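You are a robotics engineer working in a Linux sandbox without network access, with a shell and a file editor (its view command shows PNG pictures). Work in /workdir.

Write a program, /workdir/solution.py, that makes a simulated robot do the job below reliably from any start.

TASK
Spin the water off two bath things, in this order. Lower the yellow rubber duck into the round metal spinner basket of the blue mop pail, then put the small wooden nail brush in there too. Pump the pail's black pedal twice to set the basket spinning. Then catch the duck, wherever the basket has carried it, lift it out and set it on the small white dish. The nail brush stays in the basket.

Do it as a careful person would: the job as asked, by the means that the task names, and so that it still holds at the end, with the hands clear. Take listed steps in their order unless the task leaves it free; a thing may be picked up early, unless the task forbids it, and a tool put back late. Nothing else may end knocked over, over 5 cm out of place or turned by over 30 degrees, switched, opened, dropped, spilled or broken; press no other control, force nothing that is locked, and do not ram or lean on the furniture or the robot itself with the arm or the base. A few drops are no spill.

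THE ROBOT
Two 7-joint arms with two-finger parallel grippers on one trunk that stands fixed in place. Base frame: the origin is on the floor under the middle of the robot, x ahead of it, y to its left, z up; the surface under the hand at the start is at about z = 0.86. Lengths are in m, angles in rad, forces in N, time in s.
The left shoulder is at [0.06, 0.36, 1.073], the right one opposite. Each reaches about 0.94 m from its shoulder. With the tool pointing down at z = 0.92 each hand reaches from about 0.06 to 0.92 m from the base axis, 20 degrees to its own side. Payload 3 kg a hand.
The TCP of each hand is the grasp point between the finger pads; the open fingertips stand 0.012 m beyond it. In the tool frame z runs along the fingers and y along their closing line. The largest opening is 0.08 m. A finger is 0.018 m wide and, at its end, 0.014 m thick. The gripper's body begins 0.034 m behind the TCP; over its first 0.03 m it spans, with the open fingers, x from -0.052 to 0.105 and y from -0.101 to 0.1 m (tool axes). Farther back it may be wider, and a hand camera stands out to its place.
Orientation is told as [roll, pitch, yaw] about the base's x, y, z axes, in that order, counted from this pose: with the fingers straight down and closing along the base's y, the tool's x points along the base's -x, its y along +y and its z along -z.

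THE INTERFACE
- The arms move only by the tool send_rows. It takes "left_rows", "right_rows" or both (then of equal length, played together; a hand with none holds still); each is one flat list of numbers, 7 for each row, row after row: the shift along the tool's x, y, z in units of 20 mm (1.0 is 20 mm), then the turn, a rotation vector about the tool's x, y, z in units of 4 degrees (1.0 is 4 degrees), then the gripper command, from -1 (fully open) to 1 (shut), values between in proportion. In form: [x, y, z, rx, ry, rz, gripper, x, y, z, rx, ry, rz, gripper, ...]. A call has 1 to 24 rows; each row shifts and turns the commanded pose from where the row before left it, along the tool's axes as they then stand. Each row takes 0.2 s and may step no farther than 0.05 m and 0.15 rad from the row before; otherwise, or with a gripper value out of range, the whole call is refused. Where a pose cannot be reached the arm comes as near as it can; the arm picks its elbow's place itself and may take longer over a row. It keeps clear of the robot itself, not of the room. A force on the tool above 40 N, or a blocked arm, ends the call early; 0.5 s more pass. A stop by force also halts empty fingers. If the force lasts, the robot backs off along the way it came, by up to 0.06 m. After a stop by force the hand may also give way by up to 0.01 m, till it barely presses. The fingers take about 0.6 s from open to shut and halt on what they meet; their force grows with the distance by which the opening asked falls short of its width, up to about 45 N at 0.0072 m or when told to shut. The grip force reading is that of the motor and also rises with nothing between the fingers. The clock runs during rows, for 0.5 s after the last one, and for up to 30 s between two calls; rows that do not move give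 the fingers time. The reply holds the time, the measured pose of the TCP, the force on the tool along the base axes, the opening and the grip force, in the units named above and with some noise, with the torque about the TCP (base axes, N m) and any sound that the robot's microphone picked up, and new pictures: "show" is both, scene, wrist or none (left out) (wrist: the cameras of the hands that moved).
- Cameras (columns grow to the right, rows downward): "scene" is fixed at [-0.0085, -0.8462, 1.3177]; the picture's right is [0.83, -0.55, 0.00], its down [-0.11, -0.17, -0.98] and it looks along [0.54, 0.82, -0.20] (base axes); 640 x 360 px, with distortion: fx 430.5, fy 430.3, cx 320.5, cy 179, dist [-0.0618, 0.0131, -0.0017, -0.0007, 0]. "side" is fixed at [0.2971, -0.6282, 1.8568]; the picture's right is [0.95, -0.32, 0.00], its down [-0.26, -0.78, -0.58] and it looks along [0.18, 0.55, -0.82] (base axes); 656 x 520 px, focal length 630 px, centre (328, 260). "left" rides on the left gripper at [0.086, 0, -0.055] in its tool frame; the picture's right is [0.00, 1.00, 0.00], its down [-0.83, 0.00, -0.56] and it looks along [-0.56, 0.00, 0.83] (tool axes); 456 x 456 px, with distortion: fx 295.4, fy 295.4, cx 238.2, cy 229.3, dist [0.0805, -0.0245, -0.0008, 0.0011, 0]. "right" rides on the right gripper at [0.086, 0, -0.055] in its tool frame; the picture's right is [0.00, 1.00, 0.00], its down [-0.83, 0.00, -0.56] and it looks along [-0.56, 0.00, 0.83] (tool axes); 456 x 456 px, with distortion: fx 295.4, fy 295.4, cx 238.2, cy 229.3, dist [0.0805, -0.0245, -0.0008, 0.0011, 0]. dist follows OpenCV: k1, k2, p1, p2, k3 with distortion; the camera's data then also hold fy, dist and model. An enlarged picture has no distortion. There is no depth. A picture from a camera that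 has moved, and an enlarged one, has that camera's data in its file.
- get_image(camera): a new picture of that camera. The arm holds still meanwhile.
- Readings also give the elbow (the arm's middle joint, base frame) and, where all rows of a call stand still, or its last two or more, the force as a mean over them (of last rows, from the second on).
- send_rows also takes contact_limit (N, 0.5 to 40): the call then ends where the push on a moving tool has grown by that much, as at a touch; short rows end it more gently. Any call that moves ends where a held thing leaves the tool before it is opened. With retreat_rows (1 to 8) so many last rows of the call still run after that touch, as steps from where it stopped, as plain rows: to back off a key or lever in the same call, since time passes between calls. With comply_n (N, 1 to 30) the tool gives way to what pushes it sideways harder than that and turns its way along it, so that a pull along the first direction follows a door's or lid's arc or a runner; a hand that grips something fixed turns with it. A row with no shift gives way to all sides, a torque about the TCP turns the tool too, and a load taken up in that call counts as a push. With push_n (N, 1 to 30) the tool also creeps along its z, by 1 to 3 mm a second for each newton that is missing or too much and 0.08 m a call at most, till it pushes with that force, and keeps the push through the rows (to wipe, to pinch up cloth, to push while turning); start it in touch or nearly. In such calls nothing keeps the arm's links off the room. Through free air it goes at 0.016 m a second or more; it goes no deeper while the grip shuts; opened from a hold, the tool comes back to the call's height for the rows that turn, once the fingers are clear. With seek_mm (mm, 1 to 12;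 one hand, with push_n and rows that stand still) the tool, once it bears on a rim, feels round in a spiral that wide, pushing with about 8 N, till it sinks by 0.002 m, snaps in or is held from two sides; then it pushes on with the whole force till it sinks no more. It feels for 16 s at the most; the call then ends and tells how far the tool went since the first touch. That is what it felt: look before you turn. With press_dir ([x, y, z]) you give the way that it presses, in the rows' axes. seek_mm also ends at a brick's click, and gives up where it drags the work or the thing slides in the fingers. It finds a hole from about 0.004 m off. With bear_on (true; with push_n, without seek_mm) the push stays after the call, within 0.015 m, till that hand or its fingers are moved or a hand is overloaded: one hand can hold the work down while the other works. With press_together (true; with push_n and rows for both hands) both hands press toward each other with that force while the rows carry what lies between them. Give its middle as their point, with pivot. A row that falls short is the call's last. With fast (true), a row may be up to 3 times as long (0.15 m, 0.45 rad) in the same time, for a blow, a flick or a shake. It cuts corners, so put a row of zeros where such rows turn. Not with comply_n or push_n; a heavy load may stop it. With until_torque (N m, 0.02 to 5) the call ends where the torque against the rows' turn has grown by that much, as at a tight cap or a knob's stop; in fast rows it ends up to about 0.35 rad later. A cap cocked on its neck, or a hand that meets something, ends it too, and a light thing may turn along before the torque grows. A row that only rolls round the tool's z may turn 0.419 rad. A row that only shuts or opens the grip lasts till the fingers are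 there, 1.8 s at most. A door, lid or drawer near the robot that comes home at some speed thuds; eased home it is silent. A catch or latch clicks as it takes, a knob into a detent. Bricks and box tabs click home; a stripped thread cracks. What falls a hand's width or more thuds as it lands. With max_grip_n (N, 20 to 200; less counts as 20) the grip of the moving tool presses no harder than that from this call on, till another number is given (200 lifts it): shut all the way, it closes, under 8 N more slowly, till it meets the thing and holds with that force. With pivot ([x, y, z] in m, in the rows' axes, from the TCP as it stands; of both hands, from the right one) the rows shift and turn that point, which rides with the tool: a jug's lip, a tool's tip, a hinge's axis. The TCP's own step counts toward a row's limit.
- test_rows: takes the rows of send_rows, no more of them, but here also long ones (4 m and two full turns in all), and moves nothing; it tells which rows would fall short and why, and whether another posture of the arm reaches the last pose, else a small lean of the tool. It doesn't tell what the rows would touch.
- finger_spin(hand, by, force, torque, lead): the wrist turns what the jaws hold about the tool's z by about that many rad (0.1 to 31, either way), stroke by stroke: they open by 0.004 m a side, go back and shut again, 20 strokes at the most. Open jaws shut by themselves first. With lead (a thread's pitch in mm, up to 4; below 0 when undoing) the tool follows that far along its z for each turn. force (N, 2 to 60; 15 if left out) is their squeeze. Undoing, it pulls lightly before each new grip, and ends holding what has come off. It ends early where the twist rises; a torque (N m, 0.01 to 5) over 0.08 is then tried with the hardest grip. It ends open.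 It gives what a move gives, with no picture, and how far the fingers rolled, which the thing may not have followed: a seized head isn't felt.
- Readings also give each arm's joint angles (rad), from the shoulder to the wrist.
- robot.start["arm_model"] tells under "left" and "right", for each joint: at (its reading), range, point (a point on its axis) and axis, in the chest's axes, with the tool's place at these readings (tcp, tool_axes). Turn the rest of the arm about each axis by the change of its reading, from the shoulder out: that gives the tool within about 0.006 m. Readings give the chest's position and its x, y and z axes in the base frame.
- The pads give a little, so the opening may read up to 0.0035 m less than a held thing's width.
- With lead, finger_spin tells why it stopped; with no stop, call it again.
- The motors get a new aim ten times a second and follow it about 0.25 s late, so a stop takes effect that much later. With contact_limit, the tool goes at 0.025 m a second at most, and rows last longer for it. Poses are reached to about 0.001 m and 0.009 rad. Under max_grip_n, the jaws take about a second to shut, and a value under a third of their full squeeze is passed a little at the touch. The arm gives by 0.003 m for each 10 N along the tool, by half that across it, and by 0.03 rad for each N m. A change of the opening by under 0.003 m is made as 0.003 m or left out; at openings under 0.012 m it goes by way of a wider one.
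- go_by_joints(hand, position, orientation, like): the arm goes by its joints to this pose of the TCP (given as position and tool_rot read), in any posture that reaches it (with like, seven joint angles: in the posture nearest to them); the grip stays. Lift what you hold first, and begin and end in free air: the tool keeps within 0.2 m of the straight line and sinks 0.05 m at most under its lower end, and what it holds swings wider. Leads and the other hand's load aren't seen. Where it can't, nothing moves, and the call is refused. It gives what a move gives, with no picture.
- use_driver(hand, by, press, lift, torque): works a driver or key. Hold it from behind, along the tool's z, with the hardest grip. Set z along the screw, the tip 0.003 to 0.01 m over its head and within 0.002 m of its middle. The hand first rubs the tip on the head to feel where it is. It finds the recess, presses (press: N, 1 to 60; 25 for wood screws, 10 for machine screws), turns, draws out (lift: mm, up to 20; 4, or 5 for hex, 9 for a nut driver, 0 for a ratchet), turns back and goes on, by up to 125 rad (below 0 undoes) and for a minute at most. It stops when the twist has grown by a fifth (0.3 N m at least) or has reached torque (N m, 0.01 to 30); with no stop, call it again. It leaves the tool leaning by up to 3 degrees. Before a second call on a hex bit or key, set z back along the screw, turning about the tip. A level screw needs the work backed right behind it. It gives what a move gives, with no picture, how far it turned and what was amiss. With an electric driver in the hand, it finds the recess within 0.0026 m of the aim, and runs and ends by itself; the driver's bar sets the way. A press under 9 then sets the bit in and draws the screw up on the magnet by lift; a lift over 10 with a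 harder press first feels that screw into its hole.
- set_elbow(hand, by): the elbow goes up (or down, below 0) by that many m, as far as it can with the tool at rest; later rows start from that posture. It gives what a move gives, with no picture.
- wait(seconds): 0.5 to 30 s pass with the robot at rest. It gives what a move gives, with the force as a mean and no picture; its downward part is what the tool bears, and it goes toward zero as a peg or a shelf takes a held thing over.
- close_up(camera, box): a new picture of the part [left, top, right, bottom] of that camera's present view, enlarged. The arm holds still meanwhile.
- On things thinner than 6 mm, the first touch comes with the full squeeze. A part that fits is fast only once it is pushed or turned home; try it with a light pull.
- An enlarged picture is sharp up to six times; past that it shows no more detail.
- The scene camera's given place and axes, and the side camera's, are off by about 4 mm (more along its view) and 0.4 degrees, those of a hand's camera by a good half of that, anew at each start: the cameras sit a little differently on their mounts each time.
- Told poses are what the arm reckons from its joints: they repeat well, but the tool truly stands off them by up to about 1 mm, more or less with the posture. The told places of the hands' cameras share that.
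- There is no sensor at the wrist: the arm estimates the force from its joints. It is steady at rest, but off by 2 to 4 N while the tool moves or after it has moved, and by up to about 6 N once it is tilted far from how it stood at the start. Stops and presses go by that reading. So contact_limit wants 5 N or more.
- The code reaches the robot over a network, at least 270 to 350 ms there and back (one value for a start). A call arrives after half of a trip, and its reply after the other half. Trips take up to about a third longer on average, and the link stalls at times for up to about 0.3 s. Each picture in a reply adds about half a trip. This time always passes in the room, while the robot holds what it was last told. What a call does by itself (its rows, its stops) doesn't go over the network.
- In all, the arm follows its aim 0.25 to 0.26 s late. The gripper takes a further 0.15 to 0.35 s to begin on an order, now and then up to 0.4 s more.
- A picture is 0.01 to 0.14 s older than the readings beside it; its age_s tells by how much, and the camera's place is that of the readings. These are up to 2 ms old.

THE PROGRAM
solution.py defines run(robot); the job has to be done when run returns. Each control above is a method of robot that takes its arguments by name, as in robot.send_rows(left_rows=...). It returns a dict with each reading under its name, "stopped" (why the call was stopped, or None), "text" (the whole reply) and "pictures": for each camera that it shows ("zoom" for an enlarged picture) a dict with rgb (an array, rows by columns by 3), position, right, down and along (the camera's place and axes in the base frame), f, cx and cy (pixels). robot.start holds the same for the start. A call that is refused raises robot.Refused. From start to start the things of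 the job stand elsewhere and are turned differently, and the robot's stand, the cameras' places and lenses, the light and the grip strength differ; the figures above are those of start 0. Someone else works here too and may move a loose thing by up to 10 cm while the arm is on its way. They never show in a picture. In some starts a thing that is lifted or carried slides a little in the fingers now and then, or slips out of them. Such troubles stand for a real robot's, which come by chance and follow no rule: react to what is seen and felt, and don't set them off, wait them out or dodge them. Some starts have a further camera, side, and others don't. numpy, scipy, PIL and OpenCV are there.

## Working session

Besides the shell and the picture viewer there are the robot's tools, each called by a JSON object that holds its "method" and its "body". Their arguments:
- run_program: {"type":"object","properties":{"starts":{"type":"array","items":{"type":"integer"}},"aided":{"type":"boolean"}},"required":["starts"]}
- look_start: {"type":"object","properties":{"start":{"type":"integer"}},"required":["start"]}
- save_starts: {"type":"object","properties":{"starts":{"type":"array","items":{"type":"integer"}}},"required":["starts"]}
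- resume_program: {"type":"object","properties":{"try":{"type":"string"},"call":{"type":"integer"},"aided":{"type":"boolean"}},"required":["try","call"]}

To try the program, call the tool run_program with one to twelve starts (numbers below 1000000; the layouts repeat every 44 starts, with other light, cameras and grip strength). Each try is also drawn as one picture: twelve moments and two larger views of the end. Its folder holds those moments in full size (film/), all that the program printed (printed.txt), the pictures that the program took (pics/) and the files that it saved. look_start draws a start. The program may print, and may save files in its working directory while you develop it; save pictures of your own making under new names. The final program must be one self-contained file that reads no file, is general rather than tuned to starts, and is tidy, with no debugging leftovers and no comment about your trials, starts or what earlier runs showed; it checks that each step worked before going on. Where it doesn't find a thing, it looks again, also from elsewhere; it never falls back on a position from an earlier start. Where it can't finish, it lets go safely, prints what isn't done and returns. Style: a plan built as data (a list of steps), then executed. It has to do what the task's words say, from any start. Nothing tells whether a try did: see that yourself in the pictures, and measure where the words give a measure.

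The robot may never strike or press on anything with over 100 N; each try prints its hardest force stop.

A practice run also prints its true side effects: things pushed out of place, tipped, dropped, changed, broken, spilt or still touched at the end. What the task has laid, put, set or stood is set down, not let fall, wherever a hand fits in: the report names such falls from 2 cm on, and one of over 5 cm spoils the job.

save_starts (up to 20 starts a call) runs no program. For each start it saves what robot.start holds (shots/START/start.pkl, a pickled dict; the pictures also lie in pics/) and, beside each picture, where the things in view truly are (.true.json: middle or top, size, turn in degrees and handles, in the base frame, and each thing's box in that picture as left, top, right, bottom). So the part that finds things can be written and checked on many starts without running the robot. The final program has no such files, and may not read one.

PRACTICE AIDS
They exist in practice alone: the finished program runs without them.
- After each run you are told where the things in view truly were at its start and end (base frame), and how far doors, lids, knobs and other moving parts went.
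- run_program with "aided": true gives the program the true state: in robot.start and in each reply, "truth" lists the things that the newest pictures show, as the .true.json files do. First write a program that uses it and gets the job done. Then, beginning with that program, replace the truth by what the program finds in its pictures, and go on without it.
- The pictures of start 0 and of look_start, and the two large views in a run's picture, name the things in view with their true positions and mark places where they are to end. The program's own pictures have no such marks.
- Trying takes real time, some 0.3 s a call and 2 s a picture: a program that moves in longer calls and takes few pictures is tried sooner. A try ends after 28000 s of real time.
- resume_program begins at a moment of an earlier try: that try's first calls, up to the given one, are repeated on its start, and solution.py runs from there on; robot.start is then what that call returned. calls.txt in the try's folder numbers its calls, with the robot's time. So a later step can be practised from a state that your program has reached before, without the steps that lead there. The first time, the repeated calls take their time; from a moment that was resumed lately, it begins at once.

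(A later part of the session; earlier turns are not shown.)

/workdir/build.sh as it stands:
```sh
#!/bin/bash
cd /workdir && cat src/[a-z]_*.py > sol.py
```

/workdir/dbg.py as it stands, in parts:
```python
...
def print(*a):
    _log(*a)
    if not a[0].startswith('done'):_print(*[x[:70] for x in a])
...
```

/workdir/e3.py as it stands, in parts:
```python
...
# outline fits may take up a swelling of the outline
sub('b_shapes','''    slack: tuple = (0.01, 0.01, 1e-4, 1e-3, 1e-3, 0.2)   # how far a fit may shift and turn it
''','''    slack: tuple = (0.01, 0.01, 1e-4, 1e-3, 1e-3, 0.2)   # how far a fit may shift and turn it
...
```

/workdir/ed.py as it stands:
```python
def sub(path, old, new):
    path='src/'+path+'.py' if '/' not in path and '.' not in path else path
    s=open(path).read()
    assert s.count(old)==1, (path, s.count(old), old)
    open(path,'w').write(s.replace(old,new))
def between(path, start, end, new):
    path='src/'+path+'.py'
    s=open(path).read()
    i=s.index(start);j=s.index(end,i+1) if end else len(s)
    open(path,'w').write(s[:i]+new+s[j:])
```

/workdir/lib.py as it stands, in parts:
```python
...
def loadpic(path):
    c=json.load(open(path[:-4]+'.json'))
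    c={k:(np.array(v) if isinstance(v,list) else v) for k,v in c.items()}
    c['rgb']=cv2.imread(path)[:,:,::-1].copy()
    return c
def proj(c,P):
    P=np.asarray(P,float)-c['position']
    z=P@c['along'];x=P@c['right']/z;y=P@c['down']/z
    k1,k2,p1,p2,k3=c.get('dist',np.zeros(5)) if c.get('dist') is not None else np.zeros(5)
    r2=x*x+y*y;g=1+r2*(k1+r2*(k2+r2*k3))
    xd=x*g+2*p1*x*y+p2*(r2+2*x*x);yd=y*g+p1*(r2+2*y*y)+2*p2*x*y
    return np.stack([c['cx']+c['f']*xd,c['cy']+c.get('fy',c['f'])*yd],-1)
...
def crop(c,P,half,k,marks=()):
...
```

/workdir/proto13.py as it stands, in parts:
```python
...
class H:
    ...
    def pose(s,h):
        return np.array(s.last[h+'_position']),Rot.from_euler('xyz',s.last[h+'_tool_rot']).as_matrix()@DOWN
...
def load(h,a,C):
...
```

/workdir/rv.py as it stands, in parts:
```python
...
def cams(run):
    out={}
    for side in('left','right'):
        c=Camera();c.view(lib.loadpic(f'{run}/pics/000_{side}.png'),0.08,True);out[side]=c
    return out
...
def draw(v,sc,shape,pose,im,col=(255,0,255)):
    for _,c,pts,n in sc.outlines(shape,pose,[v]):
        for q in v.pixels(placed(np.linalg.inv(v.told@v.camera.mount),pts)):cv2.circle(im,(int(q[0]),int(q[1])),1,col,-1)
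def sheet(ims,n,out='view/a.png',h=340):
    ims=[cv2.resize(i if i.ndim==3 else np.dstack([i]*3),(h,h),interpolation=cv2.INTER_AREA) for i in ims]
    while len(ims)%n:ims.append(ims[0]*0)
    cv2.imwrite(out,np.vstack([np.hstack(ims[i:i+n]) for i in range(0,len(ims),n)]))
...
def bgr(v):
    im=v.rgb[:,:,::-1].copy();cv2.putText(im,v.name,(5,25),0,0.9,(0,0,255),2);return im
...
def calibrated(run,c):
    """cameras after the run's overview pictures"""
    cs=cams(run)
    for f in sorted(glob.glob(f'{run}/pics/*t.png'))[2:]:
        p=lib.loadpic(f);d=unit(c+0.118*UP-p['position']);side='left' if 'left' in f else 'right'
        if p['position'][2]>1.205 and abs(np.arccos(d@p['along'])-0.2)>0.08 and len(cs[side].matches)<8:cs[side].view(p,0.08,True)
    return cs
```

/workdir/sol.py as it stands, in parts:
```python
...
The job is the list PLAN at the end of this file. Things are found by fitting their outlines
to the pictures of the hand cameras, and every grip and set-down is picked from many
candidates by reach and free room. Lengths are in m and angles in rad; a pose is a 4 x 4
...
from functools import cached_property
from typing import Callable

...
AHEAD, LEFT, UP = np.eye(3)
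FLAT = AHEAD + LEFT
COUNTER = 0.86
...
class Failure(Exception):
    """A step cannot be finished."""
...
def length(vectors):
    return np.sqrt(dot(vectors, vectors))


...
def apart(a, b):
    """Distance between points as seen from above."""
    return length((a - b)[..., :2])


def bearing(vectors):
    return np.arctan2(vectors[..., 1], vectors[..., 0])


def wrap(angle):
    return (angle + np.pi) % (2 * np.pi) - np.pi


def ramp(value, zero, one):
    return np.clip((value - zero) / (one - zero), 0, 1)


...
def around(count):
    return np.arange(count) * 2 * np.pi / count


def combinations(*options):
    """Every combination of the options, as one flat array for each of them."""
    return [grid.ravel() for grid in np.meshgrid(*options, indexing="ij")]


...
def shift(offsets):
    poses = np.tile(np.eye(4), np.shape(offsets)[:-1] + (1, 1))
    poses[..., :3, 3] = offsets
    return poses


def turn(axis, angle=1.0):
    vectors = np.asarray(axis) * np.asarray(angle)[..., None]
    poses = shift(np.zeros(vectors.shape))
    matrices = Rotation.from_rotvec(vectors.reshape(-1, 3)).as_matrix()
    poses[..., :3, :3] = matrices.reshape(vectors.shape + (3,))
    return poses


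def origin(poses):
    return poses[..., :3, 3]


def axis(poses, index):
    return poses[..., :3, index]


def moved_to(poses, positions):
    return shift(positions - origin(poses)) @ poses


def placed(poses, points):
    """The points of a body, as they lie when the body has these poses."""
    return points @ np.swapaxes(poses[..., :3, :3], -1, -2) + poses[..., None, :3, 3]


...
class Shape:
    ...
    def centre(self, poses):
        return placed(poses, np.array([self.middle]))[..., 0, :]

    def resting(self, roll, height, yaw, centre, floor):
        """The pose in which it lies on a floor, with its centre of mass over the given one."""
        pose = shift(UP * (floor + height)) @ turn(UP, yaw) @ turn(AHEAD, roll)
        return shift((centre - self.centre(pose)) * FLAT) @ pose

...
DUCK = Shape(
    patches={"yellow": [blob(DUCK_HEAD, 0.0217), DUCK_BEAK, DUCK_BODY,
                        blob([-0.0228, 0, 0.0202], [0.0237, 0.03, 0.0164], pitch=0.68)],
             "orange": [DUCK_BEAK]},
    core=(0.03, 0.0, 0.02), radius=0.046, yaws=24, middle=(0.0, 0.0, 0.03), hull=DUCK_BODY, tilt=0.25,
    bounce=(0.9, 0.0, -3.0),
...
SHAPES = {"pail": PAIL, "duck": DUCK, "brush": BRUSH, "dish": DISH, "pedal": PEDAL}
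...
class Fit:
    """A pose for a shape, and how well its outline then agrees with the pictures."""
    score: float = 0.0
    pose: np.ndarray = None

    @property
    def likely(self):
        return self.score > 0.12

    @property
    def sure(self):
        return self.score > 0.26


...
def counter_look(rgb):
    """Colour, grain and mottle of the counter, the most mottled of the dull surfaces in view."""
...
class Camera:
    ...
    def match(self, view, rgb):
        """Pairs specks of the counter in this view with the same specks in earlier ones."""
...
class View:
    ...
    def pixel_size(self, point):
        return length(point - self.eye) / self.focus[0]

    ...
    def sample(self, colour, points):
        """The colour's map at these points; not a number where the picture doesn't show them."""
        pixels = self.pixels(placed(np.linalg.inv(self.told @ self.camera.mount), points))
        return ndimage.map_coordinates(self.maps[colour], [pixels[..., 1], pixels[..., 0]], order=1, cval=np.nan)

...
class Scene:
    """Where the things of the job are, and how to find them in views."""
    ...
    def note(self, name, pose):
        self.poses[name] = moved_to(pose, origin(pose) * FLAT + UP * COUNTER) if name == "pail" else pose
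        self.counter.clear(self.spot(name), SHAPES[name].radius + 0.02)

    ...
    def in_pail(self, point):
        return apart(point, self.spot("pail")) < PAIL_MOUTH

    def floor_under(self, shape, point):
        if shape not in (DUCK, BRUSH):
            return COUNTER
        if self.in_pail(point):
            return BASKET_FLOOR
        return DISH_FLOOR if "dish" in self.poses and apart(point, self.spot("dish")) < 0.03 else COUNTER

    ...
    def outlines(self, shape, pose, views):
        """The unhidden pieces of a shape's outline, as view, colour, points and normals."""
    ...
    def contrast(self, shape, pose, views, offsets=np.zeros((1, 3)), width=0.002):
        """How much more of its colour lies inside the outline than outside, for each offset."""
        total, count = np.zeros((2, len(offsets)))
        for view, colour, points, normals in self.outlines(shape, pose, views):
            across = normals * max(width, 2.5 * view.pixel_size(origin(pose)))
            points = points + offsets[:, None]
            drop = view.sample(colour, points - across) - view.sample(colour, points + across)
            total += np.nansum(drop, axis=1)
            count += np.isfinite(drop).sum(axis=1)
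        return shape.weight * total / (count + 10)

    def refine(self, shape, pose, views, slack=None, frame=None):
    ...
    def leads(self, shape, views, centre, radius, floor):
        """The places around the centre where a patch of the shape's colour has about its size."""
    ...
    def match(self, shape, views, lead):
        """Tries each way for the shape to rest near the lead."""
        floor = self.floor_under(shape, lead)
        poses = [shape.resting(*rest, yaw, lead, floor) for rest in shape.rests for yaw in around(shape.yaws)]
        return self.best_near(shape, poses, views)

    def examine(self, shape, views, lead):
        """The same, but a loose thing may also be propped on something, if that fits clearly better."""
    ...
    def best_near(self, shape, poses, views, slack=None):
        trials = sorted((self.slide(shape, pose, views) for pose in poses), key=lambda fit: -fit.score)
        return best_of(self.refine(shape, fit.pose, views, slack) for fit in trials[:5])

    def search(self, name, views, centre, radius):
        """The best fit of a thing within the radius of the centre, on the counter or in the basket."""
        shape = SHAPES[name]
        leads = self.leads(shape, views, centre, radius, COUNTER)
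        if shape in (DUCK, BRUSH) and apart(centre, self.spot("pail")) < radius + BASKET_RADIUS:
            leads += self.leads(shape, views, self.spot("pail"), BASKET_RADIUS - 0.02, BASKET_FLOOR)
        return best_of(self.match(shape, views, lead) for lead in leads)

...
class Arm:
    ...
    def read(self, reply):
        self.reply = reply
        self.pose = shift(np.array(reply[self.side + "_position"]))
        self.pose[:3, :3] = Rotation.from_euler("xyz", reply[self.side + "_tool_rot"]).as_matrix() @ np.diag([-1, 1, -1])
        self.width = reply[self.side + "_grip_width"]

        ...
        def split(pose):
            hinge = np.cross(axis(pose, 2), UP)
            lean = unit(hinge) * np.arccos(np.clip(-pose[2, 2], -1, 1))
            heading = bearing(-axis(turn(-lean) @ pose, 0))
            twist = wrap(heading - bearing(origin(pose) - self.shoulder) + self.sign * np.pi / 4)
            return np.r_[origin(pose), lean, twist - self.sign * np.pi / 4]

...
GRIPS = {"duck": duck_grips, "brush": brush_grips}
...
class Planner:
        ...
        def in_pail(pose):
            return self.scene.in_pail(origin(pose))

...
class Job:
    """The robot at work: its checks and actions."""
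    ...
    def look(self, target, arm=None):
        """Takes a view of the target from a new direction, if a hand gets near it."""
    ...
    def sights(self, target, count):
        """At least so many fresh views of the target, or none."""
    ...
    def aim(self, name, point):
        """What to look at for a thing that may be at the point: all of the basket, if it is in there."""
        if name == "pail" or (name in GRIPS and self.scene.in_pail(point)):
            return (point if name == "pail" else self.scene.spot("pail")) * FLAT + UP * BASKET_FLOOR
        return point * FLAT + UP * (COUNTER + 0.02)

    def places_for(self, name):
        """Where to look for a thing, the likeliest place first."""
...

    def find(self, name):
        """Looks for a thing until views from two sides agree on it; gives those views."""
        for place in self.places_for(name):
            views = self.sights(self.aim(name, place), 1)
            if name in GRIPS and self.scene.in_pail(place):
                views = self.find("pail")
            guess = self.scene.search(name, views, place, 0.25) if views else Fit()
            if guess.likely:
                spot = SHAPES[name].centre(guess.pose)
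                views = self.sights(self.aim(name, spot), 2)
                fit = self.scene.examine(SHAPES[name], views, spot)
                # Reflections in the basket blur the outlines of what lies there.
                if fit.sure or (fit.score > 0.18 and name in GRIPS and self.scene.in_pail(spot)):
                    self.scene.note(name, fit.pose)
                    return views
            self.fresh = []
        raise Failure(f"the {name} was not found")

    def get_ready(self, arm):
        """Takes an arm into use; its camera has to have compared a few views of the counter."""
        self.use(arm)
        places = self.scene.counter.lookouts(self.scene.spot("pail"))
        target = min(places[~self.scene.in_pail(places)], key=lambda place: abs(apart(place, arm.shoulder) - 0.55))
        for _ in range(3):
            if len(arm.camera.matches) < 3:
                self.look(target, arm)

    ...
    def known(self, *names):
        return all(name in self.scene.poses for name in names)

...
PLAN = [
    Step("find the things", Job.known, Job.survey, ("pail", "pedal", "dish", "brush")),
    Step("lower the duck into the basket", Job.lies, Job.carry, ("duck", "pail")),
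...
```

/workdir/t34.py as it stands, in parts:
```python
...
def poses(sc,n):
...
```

```bash
cd /workdir && cat > t45.py <<'E'
import sys,time,os,lib,pickle
from sol import *
class R:pass
res=[]
for s in sorted(int(x) for x in os.listdir('shots')):
    d,t=lib.load(s)
    r=R();r.start=d;job=Job(r);sc=job.scene;views=job.start_views
    b=np.array(t['basket']['top']);sc.note('pail',shift(b))
    ax=np.array(t['pedal']['axis']);sc.counter.inward=ax;sc.counter.edge=b@ax-0.14
    for name in('dish','brush','duck'):
        sh=SHAPES[name];tp=np.array(t[name]['centre'])
        for lead in sc.leads(sh,views,b*FLAT+UP*COUNTER,0.9,COUNTER):
            if apart(lead,tp)<0.05:continue
            f=sc.match(sh,views,lead)
            if apart(origin(f.pose),tp)>0.05:res.append((name,f.score,s,origin(f.pose),(origin(f.pose)-b)@np.cross(UP,ax),f.pose[2,2]))
pickle.dump(res,open('false.pkl','wb'))
for name in('dish','brush','duck'):
    l=sorted([x for x in res if x[0]==name],key=lambda x:-x[1])[:16]
    print(name,[(x[2],round(x[1],2),round(x[4],2)) for x in l])
E
time python3 t45.py
cat > t46.py <<'E'
import pickle,lib,cv2,numpy as np
res=pickle.load(open('false.pkl','rb'));rows=[]
for name in('dish','brush','duck'):
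    l=sorted([x for x in res if x[0]==name],key=lambda x:-x[1])[:16];ims=[]
    for x in l:
        d,t=lib.load(x[2]);best=None
        for k,c in d['pictures'].items():
            c={a:(np.array(v) if isinstance(v,list) else v) for a,v in c.items()}
            u=lib.proj(c,x[3]);h,w=c['rgb'].shape[:2];dist=np.linalg.norm(x[3]-c['position'])
            if 5<u[0]<w-5 and 5<u[1]<h-5 and (x[3]-c['position'])@c['along']>0 and (best is None or c['f']/dist>best[0]):best=(c['f']/dist,c)
        im=cv2.resize(lib.crop(best[1],x[3],int(0.1*best[0]),2),(170,170)) if best else np.zeros((170,170,3),np.uint8)
        cv2.putText(im,'%s %d %.2f'%(name[:2],x[2],x[1]),(2,14),0,0.5,(0,0,255),1);ims.append(im)
    while len(ims)<16:ims.append(ims[0]*0)
    rows+=[np.hstack(ims[:8]),np.hstack(ims[8:])]
cv2.imwrite('view/a.png',np.vstack(rows))
E
python3 t46.py
```

```text
dish [(14, np.float64(0.39), np.float64(0.7)), (8, np.float64(0.37), np.float64(-0.32)), (19, np.float64(0.37), np.float64(-0.64)), (42, np.float64(0.35), np.float64(-0.32)), (12, np.float64(0.34), np.float64(-0.7)), (7, np.float64(0.32), np.float64(-0.84)), (16, np.float64(0.32), np.float64(-0.51)), (31, np.float64(0.32), np.float64(-0.64)), (6, np.float64(0.31), np.float64(-0.65)), (39, np.float64(0.31), np.float64(0.82)), (2, np.float64(0.31), np.float64(-0.84)), (17, np.float64(0.3), np.float64(-0.66)), (18, np.float64(0.3), np.float64(-0.49)), (3, np.float64(0.28), np.float64(-0.32)), (22, np.float64(0.28), np.float64(0.73)), (43, np.float64(0.28), np.float64(-0.32))]
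brush [(5, np.float64(0.47), np.float64(-0.76)), (21, np.float64(0.44), np.float64(-0.73)), (29, np.float64(0.39), np.float64(-0.76)), (62, np.float64(0.37), np.float64(-0.78)), (28, np.float64(0.34), np.float64(-0.86)), (17, np.float64(0.31), np.float64(-0.76)), (32, np.float64(0.3), np.float64(-0.77)), (25, np.float64(0.29), np.float64(-0.73)), (32, np.float64(0.29), np.float64(-0.76)), (45, np.float64(0.28), np.float64(0.87)), (14, np.float64(0.28), np.float64(-0.78)), (36, np.float64(0.27), np.float64(-0.74)), (13, np.float64(0.27), np.float64(-0.74)), (40, np.float64(0.26), np.float64(-0.75)), (61, np.float64(0.26), np.float64(-0.74)), (37, np.float64(0.26), np.float64(-0.74))]
duck [(21, np.float64(0.34), np.float64(-0.76)), (13, np.float64(0.29), np.float64(-0.77)), (13, np.float64(0.27), np.float64(-0.78)), (5, np.float64(0.26), np.float64(-0.78)), (29, np.float64(0.23), np.float64(-0.61)), (10, np.float64(0.22), np.float64(-0.76)), (32, np.float64(0.22), np.float64(-0.76)), (29, np.float64(0.22), np.float64(-0.74)), (23, np.float64(0.21), np.float64(-0.77)), (2, np.float64(0.2), np.float64(-0.78)), (61, np.float64(0.19), np.float64(-0.77)), (19, np.float64(0.18), np.float64(-0.77)), (43, np.float64(0.18), np.float64(-0.12)), (62, np.float64(0.18), np.float64(-0.72)), (61, np.float64(0.16), np.float64(-0.77)), (38, np.float64(0.16), np.float64(-0.17))]
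real	3m8.013s
user	3m8.515s
sys	0m0.913s
```

View /workdir/view/a.png

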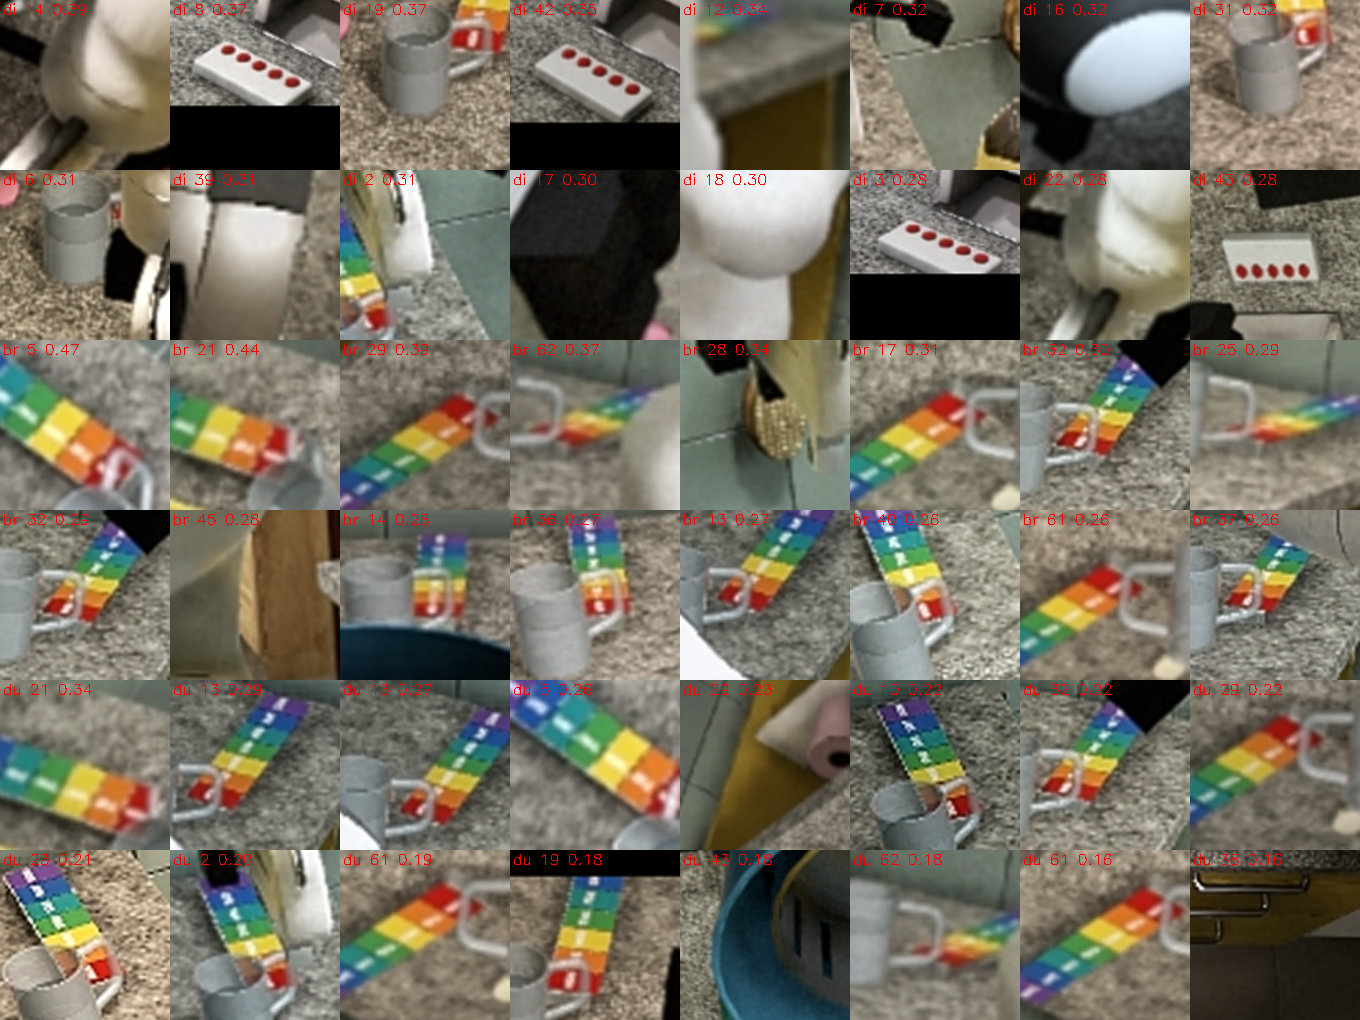

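```bash
cd /workdir && cat rv.py; cat > t47.py <<'E'
import sys,os,lib,glob,re,json
from sol import *
# colour ratios of the true brush in start views (hand cameras) and run pictures
def ratios(rgb,look,uv):
    b=(cv2.GaussianBlur(rgb,(0,0),0.8)+2)/look[:3]
    v=b[uv[:,1],uv[:,0]]
    return np.log(v[:,0]/v[:,1]),np.log(v[:,1]/v[:,2])
out=[]
for s in sorted(int(x) for x in os.listdir('shots')):
    d,t=lib.load(s);br=t['brush']
    P=placed(shift(np.array(br['centre']))@turn(UP,np.radians(br['yaw'])),np.c_[tuple(combinations(np.linspace(-.03,.03,9),[-.005,0,.005],[0.017]))])
    for k in('left','right'):
        c={a:(np.array(v) if isinstance(v,list) else v) for a,v in d['pictures'][k].items()}
        uv=lib.proj(c,P).round().astype(int)
        if uv.min()>5 and uv[:,0].max()<450 and uv[:,1].max()<290:
            rgb=c['rgb'].astype(np.float32);r,w=ratios(rgb,counter_look(rgb),uv);out.append((s,np.median(r),np.median(w)))
a=np.array(out);print(len(a));print('red',np.percentile(a[:,1],[0,10,50,90,100]).round(2),'warm',np.percentile(a[:,2],[0,10,50,90,100]).round(2))
c=lib.loadpic('runs/033_start86/pics/019_right.png');rgb=c['rgb'].astype(np.float32);look=counter_look(rgb)
for n,u in(('red',(264,170)),('orange',(240,170)),('yellow',(214,170)),('green',(190,170))):print(n,np.round(ratios(rgb,look,np.array([u])),2).ravel())
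c=lib.loadpic('runs/033_start86/pics/055_left.png');rgb=c['rgb'].astype(np.float32);look=counter_look(rgb)
print('brush',np.round(ratios(rgb,look,np.array([(350,40),(340,55),(365,20),(355,55)])),2))
E
python3 t47.py; python3 rv.py runs/033_start86 wood 18 19 55
```

```text
"""offline views of a run"""
import glob,re,sys,lib
from sol import *
def cams(run):
    out={}
    for side in('left','right'):
        c=Camera();c.view(lib.loadpic(f'{run}/pics/000_{side}.png'),0.08,True);out[side]=c
    return out
def views(run,nums,opening=0.06,cs=None,overview=False):
    cs=cs or cams(run);out=[]
    for n in nums:
        f=glob.glob(f'{run}/pics/{n:03d}_*.png')[0];side='left' if 'left' in f else 'right';p=lib.loadpic(f)
        v=cs[side].view(p,opening,overview);v.rgb=p['rgb'];v.name=f'{n}{side[0]}';out.append(v)
    return out
def draw(v,sc,shape,pose,im,col=(255,0,255)):
    for _,c,pts,n in sc.outlines(shape,pose,[v]):
        for q in v.pixels(placed(np.linalg.inv(v.told@v.camera.mount),pts)):cv2.circle(im,(int(q[0]),int(q[1])),1,col,-1)
def sheet(ims,n,out='view/a.png',h=340):
    ims=[cv2.resize(i if i.ndim==3 else np.dstack([i]*3),(h,h),interpolation=cv2.INTER_AREA) for i in ims]
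    while len(ims)%n:ims.append(ims[0]*0)
    cv2.imwrite(out,np.vstack([np.hstack(ims[i:i+n]) for i in range(0,len(ims),n)]))
def m8(v,k):return (np.nan_to_num(v.maps[k],nan=0.2)*255).clip(0,255).astype(np.uint8)
def bgr(v):
    im=v.rgb[:,:,::-1].copy();cv2.putText(im,v.name,(5,25),0,0.9,(0,0,255),2);return im
if __name__=='__main__':
    vs=views(sys.argv[1],[int(x) for x in sys.argv[3:]]);ims=[]
    ks=sys.argv[2].split(',')
    for v in vs:ims+=[bgr(v)]+[m8(v,k) for k in ks if k]
    sheet(ims,4 if len(ks)!=2 else 6,h=340 if len(ks)!=2 else 260)
def calibrated(run,c):
    """cameras after the run's overview pictures"""
    cs=cams(run)
    for f in sorted(glob.glob(f'{run}/pics/*t.png'))[2:]:
        p=lib.loadpic(f);d=unit(c+0.118*UP-p['position']);side='left' if 'left' in f else 'right'
        if p['position'][2]>1.205 and abs(np.arccos(d@p['along'])-0.2)>0.08 and len(cs[side].matches)<8:cs[side].view(p,0.08,True)
    return cs
57
red [-0.59  0.09  0.14  0.31  0.33] warm [-0.28  0.25  0.36  0.51  0.58]
red [1.8  0.19]
orange [0.5  1.02]
yellow [0.08 1.1 ]
green [-0.74  0.56]
brush [[0.26 0.25 0.27 0.28]
 [0.46 0.46 0.45 0.48]]
```

View /workdir/view/a.png

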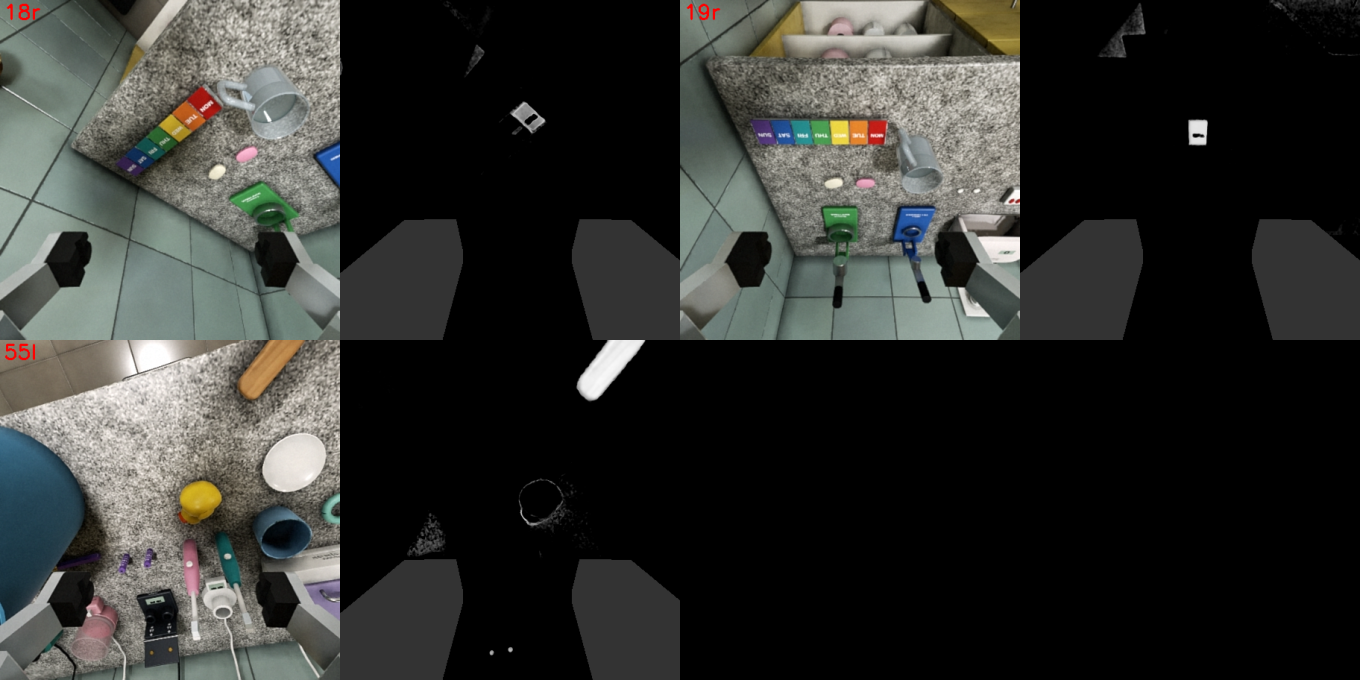

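```bash
cd /workdir && head -24 runs/033_start86/calls.txt | cut -c1-150; cat ed.py; cat t41.py | head -20
```

```text
1 4.6 s send_rows
2 7.7 s send_rows
3 11.0 s send_rows
4 17.2 s send_rows
5 18.7 s send_rows
6 22.6 s send_rows
7 27.0 s send_rows
8 32.1 s send_rows
9 38.3 s send_rows
10 42.7 s send_rows
11 48.9 s send_rows
12 52.1 s send_rows
13 55.7 s send_rows
14 67.0 s send_rows
15 68.3 s send_rows
16 72.7 s send_rows
17 83.4 s send_rows
18 87.0 s send_rows
19 90.0 s send_rows
20 91.2 s set_elbow
21 100.3 s send_rows
22 102.6 s send_rows
23 107.7 s send_rows
24 112.4 s send_rows
def sub(path, old, new):
    path='src/'+path+'.py' if '/' not in path and '.' not in path else path
    s=open(path).read()
    assert s.count(old)==1, (path, s.count(old), old)
    open(path,'w').write(s.replace(old,new))
def between(path, start, end, new):
    path='src/'+path+'.py'
    s=open(path).read()
    i=s.index(start);j=s.index(end,i+1) if end else len(s)
    open(path,'w').write(s[:i]+new+s[j:])
"""duck pose relative to the basket before and after the spin"""
import glob,re,sys,numpy as np
def w(a):return (a+180)%360-180
for d in sorted(glob.glob('runs/*/log.txt')):
    if len(sys.argv)>1 and not any(d.split('/')[1].startswith(a) for a in sys.argv[1:]):continue
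    L=open(d).read().split('\n')
    pail=None;last={};before=None;after=None;pressed=False;cost=None
    for l in L:
        m=re.search(r"NOTE (\w+) \(([-\d.]+) ([-\d.]+) ([-\d.]+)\) yaw (-?\d+)",l)
        if m:
            last[m.group(1)]=np.array([float(x) for x in m.groups()[1:]])
        if 'PRESS' in l and not pressed:
            pressed=True;before=dict(last)
        m=re.search(r"MOVE \('duck', 'dish'\) (\w+) c([\d.]+)",l)
        if m and pressed and after is None:
            after=dict(last);cost=m.group(2)
    if before and after:
        s=''
        for st in (before,after):
            for n in ('duck','brush'):
```

```bash
cd /workdir && cat runs/033_start86/pics/019_right.json | tr -d ' \n' | cut -c1-700; echo; ls runs/033_start86/pics | head -12; stat -c '%y %n' runs/033_start86/pics/0[01]*.png | head
```

```text
{"position":[0.463,-0.9037,1.2252],"right":[0.0002,1.0,0.0038],"down":[0.6936,-0.0029,0.7204],"along":[0.7204,0.0024,-0.6936],"f":295.4,"cx":238.2,"cy":229.3,"fy":295.4,"dist":[0.0805,-0.0245,-0.0008,0.0011,0],"model":"radial","age_s":0.033}

000_left.json
000_left.png
000_right.json
000_right.png
000_scene.json
000_scene.png
000_side.json
000_side.png
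002_left.json
002_left.png
004_left.json
004_left.png
1970-01-01 00:00:00.000000000 +0000 runs/033_start86/pics/000_left.png
1970-01-01 00:00:00.000000000 +0000 runs/033_start86/pics/000_right.png
1970-01-01 00:00:00.000000000 +0000 runs/033_start86/pics/000_scene.png
1970-01-01 00:00:00.000000000 +0000 runs/033_start86/pics/000_side.png
1970-01-01 00:00:00.000000000 +0000 runs/033_start86/pics/002_left.png
1970-01-01 00:00:00.000000000 +0000 runs/033_start86/pics/004_left.png
1970-01-01 00:00:00.000000000 +0000 runs/033_start86/pics/008_right.png
1970-01-01 00:00:00.000000000 +0000 runs/033_start86/pics/010_right.png
1970-01-01 00:00:00.000000000 +0000 runs/033_start86/pics/011_right.png
1970-01-01 00:00:00.000000000 +0000 runs/033_start86/pics/015_left.png
```

```bash
cd /workdir && cat > t48.py <<'E'
"""share of the outline that shows, for the sightings of earlier runs"""
import glob,re,sys,lib,rv,json,pickle
from sol import *
def share(sc,shape,pose,views):
    d=[]
    for view,colour,points,normals in sc.outlines(shape,pose,views):
        across=normals*max(0.002,2.5*view.pixel_size(origin(pose)))
        d.append(view.sample(colour,points-across)-view.sample(colour,points+across))
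    d=np.concatenate(d);d=d[np.isfinite(d)]
    return np.mean(d>0.3*np.percentile(d,85))
res=[]
for run in sorted(glob.glob('runs/02[6-9]_*')+glob.glob('runs/03*')):
    L=open(run+'/log.txt').read().split('\n')
    pics=[(f,np.array(json.load(open(f[:-4]+'.json'))['position'])) for f in sorted(glob.glob(run+'/pics/*t.png'))[2:]]
    cs=rv.cams(run);sc=Scene();looks=[];k=0;done=set()
    for l in L:
        m=re.search(r' look \[.*\] (\w+) c\S+ \((\S+) (\S+) (\S+)\) head (\S+)',l)
        if m:
            p=np.array([float(x) for x in m.groups()[1:4]]);h=np.radians(float(m[5]))
            for j in range(k,min(k+14,len(pics))):
                off=pics[j][1]-p
                if m[1] in pics[j][0] and abs(length(off)-0.102)<0.006 and abs(wrap(bearing(-off)-h))<0.08:
                    looks.append(pics[j][0]);k=j+1;break
        m=re.search(r'NOTE (\w+) \((\S+) (\S+) (\S+)\) yaw (\S+) up (\S+) ERR (\S+) (\S+).*score ([\d.]+)',l)
        if m:
            o=np.array([float(x) for x in m.groups()[1:4]])
            if m[1]=='pail':sc.poses['pail']=shift(o)
            if m[1] in('duck','brush','dish') and o[2]<0.95 and len(looks)>1:
                vs=[cs['left' if 'left' in f else 'right'].view(lib.loadpic(f),0.08) for f in looks[-2:]]
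                sh=SHAPES[m[1]];fit=sc.examine(sh,vs,o)
                try:res.append((m[1],np.hypot(float(m[7]),float(m[8]))<15,round(fit.score,2),round(share(sc,sh,fit.pose,vs),2),run[5:],l[:11]))
                except Exception as e:print(run,l[:40],e)
                sc.poses[m[1]]=fit.pose
            elif m[1] in('duck','brush'):sc.poses.pop(m[1],0)
pickle.dump(res,open('share.pkl','wb'))
for n in('duck','brush','dish'):
    for ok in(True,False):
        l=sorted([x for x in res if x[0]==n and x[1]==ok],key=lambda x:x[3])
        if l:print(n,ok,len(l),np.percentile([x[3] for x in l],[0,5,50,100]),[x[2:] for x in l[:6]])
E
time python3 t48.py
```

```text
duck True 110 [0.44   0.6245 0.78   0.96  ] [(np.float64(0.32), np.float64(0.44), '033_start86', ' 165.9 #39 '), (np.float64(0.31), np.float64(0.51), '029_start58', '  58.8 #13 '), (np.float64(0.38), np.float64(0.58), '032_start66', '  62.3 #13 '), (np.float64(0.39), np.float64(0.58), '033_start85', ' 406.9 #108'), (np.float64(0.37), np.float64(0.6), '026_start35', ' 136.3 #34 '), (np.float64(0.39), np.float64(0.62), '027_start35', ' 142.7 #36 ')]
brush True 96 [0.54 0.8  0.98 1.  ] [(np.float64(0.32), np.float64(0.54), '028_start35', ' 236.0 #59 '), (np.float64(0.3), np.float64(0.71), '026_start35', ' 276.9 #73 '), (np.float64(0.48), np.float64(0.75), '028_start23', ' 236.5 #63 '), (np.float64(0.52), np.float64(0.77), '033_start78', ' 158.2 #38 '), (np.float64(0.48), np.float64(0.8), '029_start51', '  54.0 #13 '), (np.float64(0.47), np.float64(0.8), '029_start54', '  54.0 #12 ')]
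brush False 13 [0.41 0.41 0.44 0.48] [(np.float64(0.3), np.float64(0.41), '033_start86', ' 252.0 #61 '), (np.float64(0.3), np.float64(0.41), '033_start86', ' 322.1 #75 '), (np.float64(0.3), np.float64(0.43), '033_start86', ' 536.9 #117'), (np.float64(0.32), np.float64(0.43), '033_start86', ' 572.8 #124'), (np.float64(0.32), np.float64(0.44), '033_start86', ' 357.3 #82 '), (np.float64(0.32), np.float64(0.44), '033_start86', ' 393.7 #89 ')]
dish True 46 [0.42   0.6225 0.975  1.    ] [(np.float64(0.2), np.float64(0.42), '032_start64', ' 356.2 #93 '), (np.float64(0.21), np.float64(0.47), '029_start46', ' 337.0 #92 '), (np.float64(0.36), np.float64(0.61), '028_start3', ' 447.0 #117'), (np.float64(0.39), np.float64(0.66), '028_start25', '  27.8 #7 N'), (np.float64(0.49), np.float64(0.78), '030_start54', ' 360.9 #92 '), (np.float64(0.52), np.float64(0.79), '029_start46', '  39.1 #9 N')]
real	4m42.883s
user	4m32.620s
sys	0m3.578s
```

```bash
cd /workdir && cp -r src src_033 && python3 - <<'E'
from ed import *
sub('d_scene','''        return shape.weight * total / (count + 10)
''','''        return shape.weight * self.credit(origin(pose)) * total / (count + 10)
''')
sub('d_scene','''    def floor_under(self, shape, point):''','''    def credit(self, point):
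        """The things of a job lie together; what looks like one of them far off counts for less."""
        nearest = min((apart(point, origin(pose)) for pose in self.poses.values()), default=0.0)
        return 1 - 0.5 * ramp(nearest, 0.5, 0.7)

    def floor_under(self, shape, point):''')
between('g_job','    def find(self, name):','    def get_ready(','''    def find(self, name):
        """Looks for a thing until views from two sides agree on it; gives those views."""
        # What wasn't seen before has to show clearly, unless it does so nowhere.
        bars = [Fit.SURE] if self.known(name) else [Fit.CLEAR, Fit.SURE]
        for bar, place in product(bars, self.places_for(name)):
            views = self.sights(self.aim(name, place), 1)
            if name in GRIPS and self.scene.in_pail(place):
                views = self.find("pail")
            guess = self.scene.search(name, views, place, 0.25) if views else Fit()
            if guess.likely:
                spot = SHAPES[name].centre(guess.pose)
                views = self.sights(self.aim(name, spot), 2)
                fit = self.scene.examine(SHAPES[name], views, spot)
                # Reflections in the basket blur the outlines of what lies there.
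                if fit.score > bar * (0.7 if name in GRIPS and self.scene.in_pail(spot) else 1):
                    self.scene.note(name, fit.pose)
                    return views
            self.fresh = []
        raise Failure(f"the {name} was not found")

''')
sub('a_geometry','from typing import Callable','from itertools import product\nfrom typing import Callable')
sub('b_shapes','''    score: float = 0.0
    pose: np.ndarray = None

    @property
    def likely(self):
        return self.score > 0.12

    @property
    def sure(self):
        return self.score > 0.26
''','''    LIKELY, SURE, CLEAR = 0.12, 0.26, 0.4

    score: float = 0.0
    pose: np.ndarray = None

    @property
    def likely(self):
        return self.score > self.LIKELY

    @property
    def sure(self):
        return self.score > self.SURE
''')
sub('g_job','("pail", "pedal", "dish", "brush")','("pail", "pedal", "brush", "dish")')
E
grep -h "NOTE duck" runs/*/log.txt | awk '{for(i=1;i<=NF;i++)if($i=="tilt" && $(i+1)>25)print}' | cut -c1-130 | head -20; grep -l "NOTE duck.*tilt \([3-9][0-9]\|1[0-9][0-9]\) " runs/*/log.txt; cat drop_tail.py | head -60; cat t16.py
```

```text
 334.8 #90 NOTE duck (0.474 -0.096 0.978) yaw -87 up 1.00 ERR 0.4 -0.2 -3.5 yaw 11 tilt 29 score 0.24 edge 0 0.141
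 396.9 #109 NOTE duck (0.537 -0.218 1.012) yaw 59 up 0.00 ERR 0.0 -0.1 -7.0 yaw -45 tilt 31 score 0.31 edge 0 0.139
 396.9 #109 NOTE duck (0.537 -0.217 1.012) yaw 61 up 0.00 ERR -0.5 0.0 -7.0 yaw -43 tilt 31 score 0.34 edge 0 0.139
 414.7 #112 NOTE duck (0.536 -0.213 1.012) yaw 66 up 0.00 ERR -2.8 0.7 -7.0 yaw -38 tilt 31 score 0.24 edge 0 0.138
 424.6 #114 NOTE duck (0.537 -0.218 1.012) yaw 60 up 0.00 ERR -0.3 -0.1 -7.0 yaw -44 tilt 31 score 0.32 edge 0 0.139
 439.8 #117 NOTE duck (0.536 -0.213 1.012) yaw 66 up 0.00 ERR -2.9 0.8 -7.0 yaw -38 tilt 31 score 0.24 edge 0 0.138
 449.7 #119 NOTE duck (0.537 -0.218 1.012) yaw 60 up 0.00 ERR -0.5 -0.1 -7.0 yaw -44 tilt 31 score 0.33 edge 0 0.139
 464.7 #122 NOTE duck (0.537 -0.213 1.012) yaw 66 up 0.00 ERR -2.6 0.6 -7.0 yaw -38 tilt 31 score 0.25 edge 0 0.138
 474.6 #124 NOTE duck (0.537 -0.218 1.012) yaw 60 up 0.00 ERR -0.4 0.1 -7.0 yaw -44 tilt 31 score 0.33 edge 0 0.139
 489.7 #127 NOTE duck (0.537 -0.213 1.012) yaw 66 up 0.00 ERR -2.6 0.6 -7.0 yaw -38 tilt 31 score 0.24 edge 0 0.138
 499.5 #129 NOTE duck (0.537 -0.217 1.012) yaw 60 up 0.00 ERR -0.4 0.1 -7.0 yaw -44 tilt 31 score 0.33 edge 0 0.139
 514.5 #132 NOTE duck (0.537 -0.213 1.012) yaw 67 up 0.00 ERR -2.7 0.8 -7.0 yaw -37 tilt 31 score 0.24 edge 0 0.138
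 524.4 #134 NOTE duck (0.537 -0.218 1.012) yaw 60 up 0.00 ERR -0.3 -0.0 -7.0 yaw -44 tilt 31 score 0.32 edge 0 0.139
 539.4 #137 NOTE duck (0.537 -0.213 1.012) yaw 66 up 0.00 ERR -2.7 0.8 -7.0 yaw -38 tilt 31 score 0.24 edge 0 0.138
 564.9 #140 NOTE duck (0.505 -0.186 0.988) yaw 51 up 0.88 ERR 1.2 -2.1 -0.7 yaw 10 tilt 38 score 0.37 edge 0 0.140
 730.0 #203 NOTE duck (0.496 -0.198 0.985) yaw -129 up 0.91 ERR 1.1 -0.1 0.5 yaw -5 tilt 28 score 0.37 edge 0 0.141
 740.6 #205 NOTE duck (0.495 -0.199 0.986) yaw -129 up 0.90 ERR 0.2 -1.8 0.1 yaw -5 tilt 28 score 0.38 edge 0 0.140
 757.3 #208 NOTE duck (0.496 -0.198 0.986) yaw -129 up 0.90 ERR 1.0 -0.2 0.3 yaw -5 tilt 28 score 0.36 edge 0 0.140
 768.4 #210 NOTE duck (0.496 -0.199 0.985) yaw -130 up 0.89 ERR 0.1 -1.7 -0.1 yaw -6 tilt 28 score 0.40 edge 0 0.140
 785.4 #213 NOTE duck (0.497 -0.198 0.985) yaw -128 up 0.90 ERR 0.9 -0.1 -0.0 yaw -4 tilt 28 score 0.38 edge 0 0.140
runs/026_start35/log.txt
runs/027_start0/log.txt
runs/033_start86/log.txt

# ======== drop experiment
def _drop(job,name,place,height,rng):
    job.find(name)
    x=_T['truth'].get(name);_print(name,'in' if job.scene.in_pail(job.scene.spot(name)) else 'out','tilt',x['tilt'],'est %.0f'%np.degrees(np.arccos(min(1,job.scene.poses[name][2,2]))),'r %.3f'%apart(np.array(x['centre']),job.scene.spot('pail')),end=' ')
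    grip,job.onward=job.planner.next_move(name,place)
    _print('c%.1f'%grip.cost,end=' ')
    job.pick(name,grip)
    up=job.planner.above(job.arm.pose,height)
    job.arm.move([up@turn(rng.normal(size=3)*0.1)],rest=1)
    job.arm.set_fingers(0.06);job.load=None;_print('drop %.2f'%height)
    job.recover()
def run(robot):
    robot=_Robot(robot);job=Job(robot);rng=np.random.default_rng(int(robot.start['left_position'][0]*1e4))
    def drops(name,place,heights):
        for h in heights:
            for k in range(4):
                try:_drop(job,name,place,h,rng);break
                except Setback as e:_print('SB',str(e)[:50]);_log('SB',e);job.recover()
            else:return
    perform(job,PLAN[0]);perform(job,PLAN[1]);perform(job,PLAN[2])
    drops('duck','dish',HEIGHTS)
    try:perform(job,PLAN[4])
    except Failure as e:_print('FAIL',e)
    job.withdraw()
HEIGHTS=[0.02,0.05,0.08,0.11,0.04,0.07,0.1,0.12]
import sys,time,os,lib
from sol import *
class R:pass
def tpose(name,t):
    k={'pail':'basket'}.get(name,name);x=t[k]
    if name=='pail':return shift(np.array(x['top'])*FLAT+UP*COUNTER)
    if name=='pedal':return shift(np.array(t['basket']['top'])*FLAT+UP*COUNTER)@turn(UP,bearing(np.array(x['axis']))-np.pi/2)
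    p=shift(np.array(x['centre'])*FLAT+UP*(COUNTER+SHAPES[name].rests[0][1]))@turn(UP,np.radians(x['yaw']))
    return p
def desc(c):
    a=c.arm;lean=np.arccos(min(1,-c.tool[2,2]))
    return f"{a.side[0]} c{c.cost:4.1f} lean{lean:4.2f} sp{a.span(c.tool):.2f} tw{a.twist(c.tool):4.1f}"
def setup(s):
    d,t=lib.load(s)
    r=R();r.start=d;job=Job(r);sc=job.scene
    for n in SHAPES:sc.note(n,tpose(n,t))
    c=sc.counter;c.inward=np.array(t['pedal']['axis'],float);c.edge=sc.spot('pail')@c.inward-0.14
    c.revise=lambda:None;dd=c.depth(c.cells);c.levels[:]=np.where((dd>0)&(dd<0.31),0,9);c.field=None;c.clean=c.levels==0
    return job,t
def carry(job,name,place):
    sc,pl=job.scene,job.planner;out=''
    for i in range(4):
        t0=time.time()
        try:g,aside=pl.next_move(name,place)
        except Setback as e:return out+f' FAIL {e}'
        held=np.linalg.inv(g.tool)@g.thing
        st=pl.setting(g,name,0.054,place,aside)
        a=g.arm;a.pose=pl.above(g.tool,0.025);a.width=0.04;t1=time.time();legs=pl.haul(a,st.tool,name,held)
        def rows(l):
            l=np.array(l);return len(l)
        hs='legs '+'/'.join('%d%s'%(len(l),'H' if max(origin(np.array(l))[:,2])>1.1 else '') for l in legs)
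        for l in legs:
            l=np.array(l)
            if origin(l)[:,2].max()>1.1:hs+=' '+' '.join('d%.2f r%.2f z%.2f'%(sc.counter.depth(origin(p)),apart(origin(p),sc.spot('pail')),origin(p)[2]) for p in (l[0],l[-1]) if not sc.in_pail(origin(p)))
        out+=' {%s %.1fs}'%(hs,time.time()-t1)
        skew=np.degrees(wrap(2*(bearing(axis(g.tool,0))-bearing(axis(sc.poses[name],0))))/2)
        out+=f' [{"aside " if aside else ""}{desc(g)} sk{skew:3.0f} > {desc(st)} {time.time()-t0:.1f}s]'
        th=st.thing;fl=sc.floor_under(SHAPES[name],origin(th))
        sc.note(name,shift(origin(th)*FLAT+UP*(fl+SHAPES[name].rests[0][1]))@turn(UP,bearing(axis(th,0))))
        if aside:pl.relays.append((name,place))
        if not aside:
            if place=='pail':
                v=sc.spot('pail')-origin(th);lv,pc=hanging(SHAPES[name],held,BASKET_FLOOR)
                out+=f" r{apart(origin(th),sc.spot('pail')):.3f} f{np.degrees(wrap(bearing(axis(th,0))-bearing(v))):.0f} fall{origin(th)[2]-origin(sc.poses[name])[2]:.3f}"
            return out
    return out+' LOOP'
if __name__=='__main__':
  for s in [int(x) for x in sys.argv[1:]]:
    job,t=setup(s);sc=job.scene
    print(s,'duck ',carry(job,'duck','pail'))
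    print(s,'brush',carry(job,'brush','pail'))
    if os.environ.get('SHORT'):continue
    try:print(s,'pedal',desc(job.planner.pedal_press()))
    except Setback as e:print(s,'pedal FAIL',e)
    c=shift(sc.spot('pail'));rot=c@turn(UP,s*1.7)@np.linalg.inv(c)
    for n in GRIPS:sc.poses[n]=rot@sc.poses[n]
    print(s,'out  ',carry(job,'duck','dish'),flush=True)
```

```bash
cd /workdir && ./build.sh && cat > t49.py <<'E'
import rv,lib
from sol import *
run='runs/033_start86';c=np.array([0.727,-0.148,0.86])
cs=rv.calibrated(run,c);sc=Scene();sc.poses['pail']=shift(c)
vs=rv.views(run,[55,58,61,63],0.075,cs)
P=np.vstack(DUCK.parts)
ims=[]
for roll in(1.57,1.98,-1.98):
    poses=[DUCK.resting(roll,0.043 if abs(roll)>1.6 else 0.034,y,np.array([0.787,0.19,0]),COUNTER) for y in around(24)]
    for slack in(None,(0.01,0.01,0.004,0.2,0.2,0.2)):
        f=sc.best_near(DUCK,poses,vs[:3],slack)
        print(roll,'%.2f'%f.score,'up in duck frame',f.pose[2,:3].round(2),'h %.4f'%(f.pose[2,3]-COUNTER),'low %.4f'%(placed(f.pose,P)[:,2].min()-COUNTER),placed(f.pose,np.array([[0,0,0.0375]])).round(3),'yaw %.0f'%np.degrees(bearing(axis(f.pose,0))))
        if roll==1.98 or roll==-1.98:
            if slack:
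                for v in vs:im=rv.bgr(v);rv.draw(v,sc,DUCK,f.pose,im);ims.append(im)
rv.sheet(ims,4)
from scipy.optimize import minimize
for com in([0,0,0.03],[0,0,0.026],[-0.003,0,0.028],[0.002,0,0.028]):
    def h(a):
        u=np.array([np.sin(a[1]),np.cos(a[1])*np.sin(a[0]),np.cos(a[1])*np.cos(a[0])]);return u@com-(P@u).min()
    r=minimize(h,[1.98,0],method='Nelder-Mead');print(com,np.degrees(r.x).round(),r.fun, 'barrier',[(a,round(min(h([np.radians(a),p]) for p in np.linspace(-.5,.5,11)),4)) for a in(30,45,60,75,90)])
E
python3 t49.py
```

```text
1.57 0.24 up in duck frame [0. 1. 0.] h 0.0340 low -0.0008 [[0.792 0.192 0.894]] yaw -97
1.57 0.24 up in duck frame [0.04 0.99 0.1 ] h 0.0328 low -0.0003 [[0.792 0.193 0.896]] yaw -98
1.98 0.20 up in duck frame [ 0.    0.92 -0.4 ] h 0.0430 low 0.0001 [[0.794 0.191 0.888]] yaw -98
1.98 0.22 up in duck frame [ 0.02  0.95 -0.3 ] h 0.0437 low 0.0037 [[0.793 0.192 0.892]] yaw -98
-1.98 0.20 up in duck frame [-0.   -0.92 -0.4 ] h 0.0430 low 0.0001 [[0.796 0.201 0.888]] yaw 97
-1.98 0.22 up in duck frame [-0.   -0.97 -0.25] h 0.0422 low 0.0029 [[0.795 0.202 0.893]] yaw 96
[0, 0, 0.03] [111.   0.] 0.029929893595648467 barrier [(30, np.float64(0.034)), (45, np.float64(0.0349)), (60, np.float64(0.0351)), (75, np.float64(0.0346)), (90, np.float64(0.0327))]
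[0, 0, 0.026] [111.  -0.] 0.03136168414061163 barrier [(30, np.float64(0.0309)), (45, np.float64(0.0325)), (60, np.float64(0.0334)), (75, np.float64(0.0337)), (90, np.float64(0.0327))]
[-0.003, 0, 0.028] [111.   0.] 0.030645772378189166 barrier [(30, np.float64(0.0332)), (45, np.float64(0.0349)), (60, np.float64(0.0357)), (75, np.float64(0.0356)), (90, np.float64(0.0342))]
[0.002, 0, 0.028] [111.  -0.] 0.0306456039560373 barrier [(30, np.float64(0.0316)), (45, np.float64(0.0327)), (60, np.float64(0.0333)), (75, np.float64(0.0332)), (90, np.float64(0.0318))]
```

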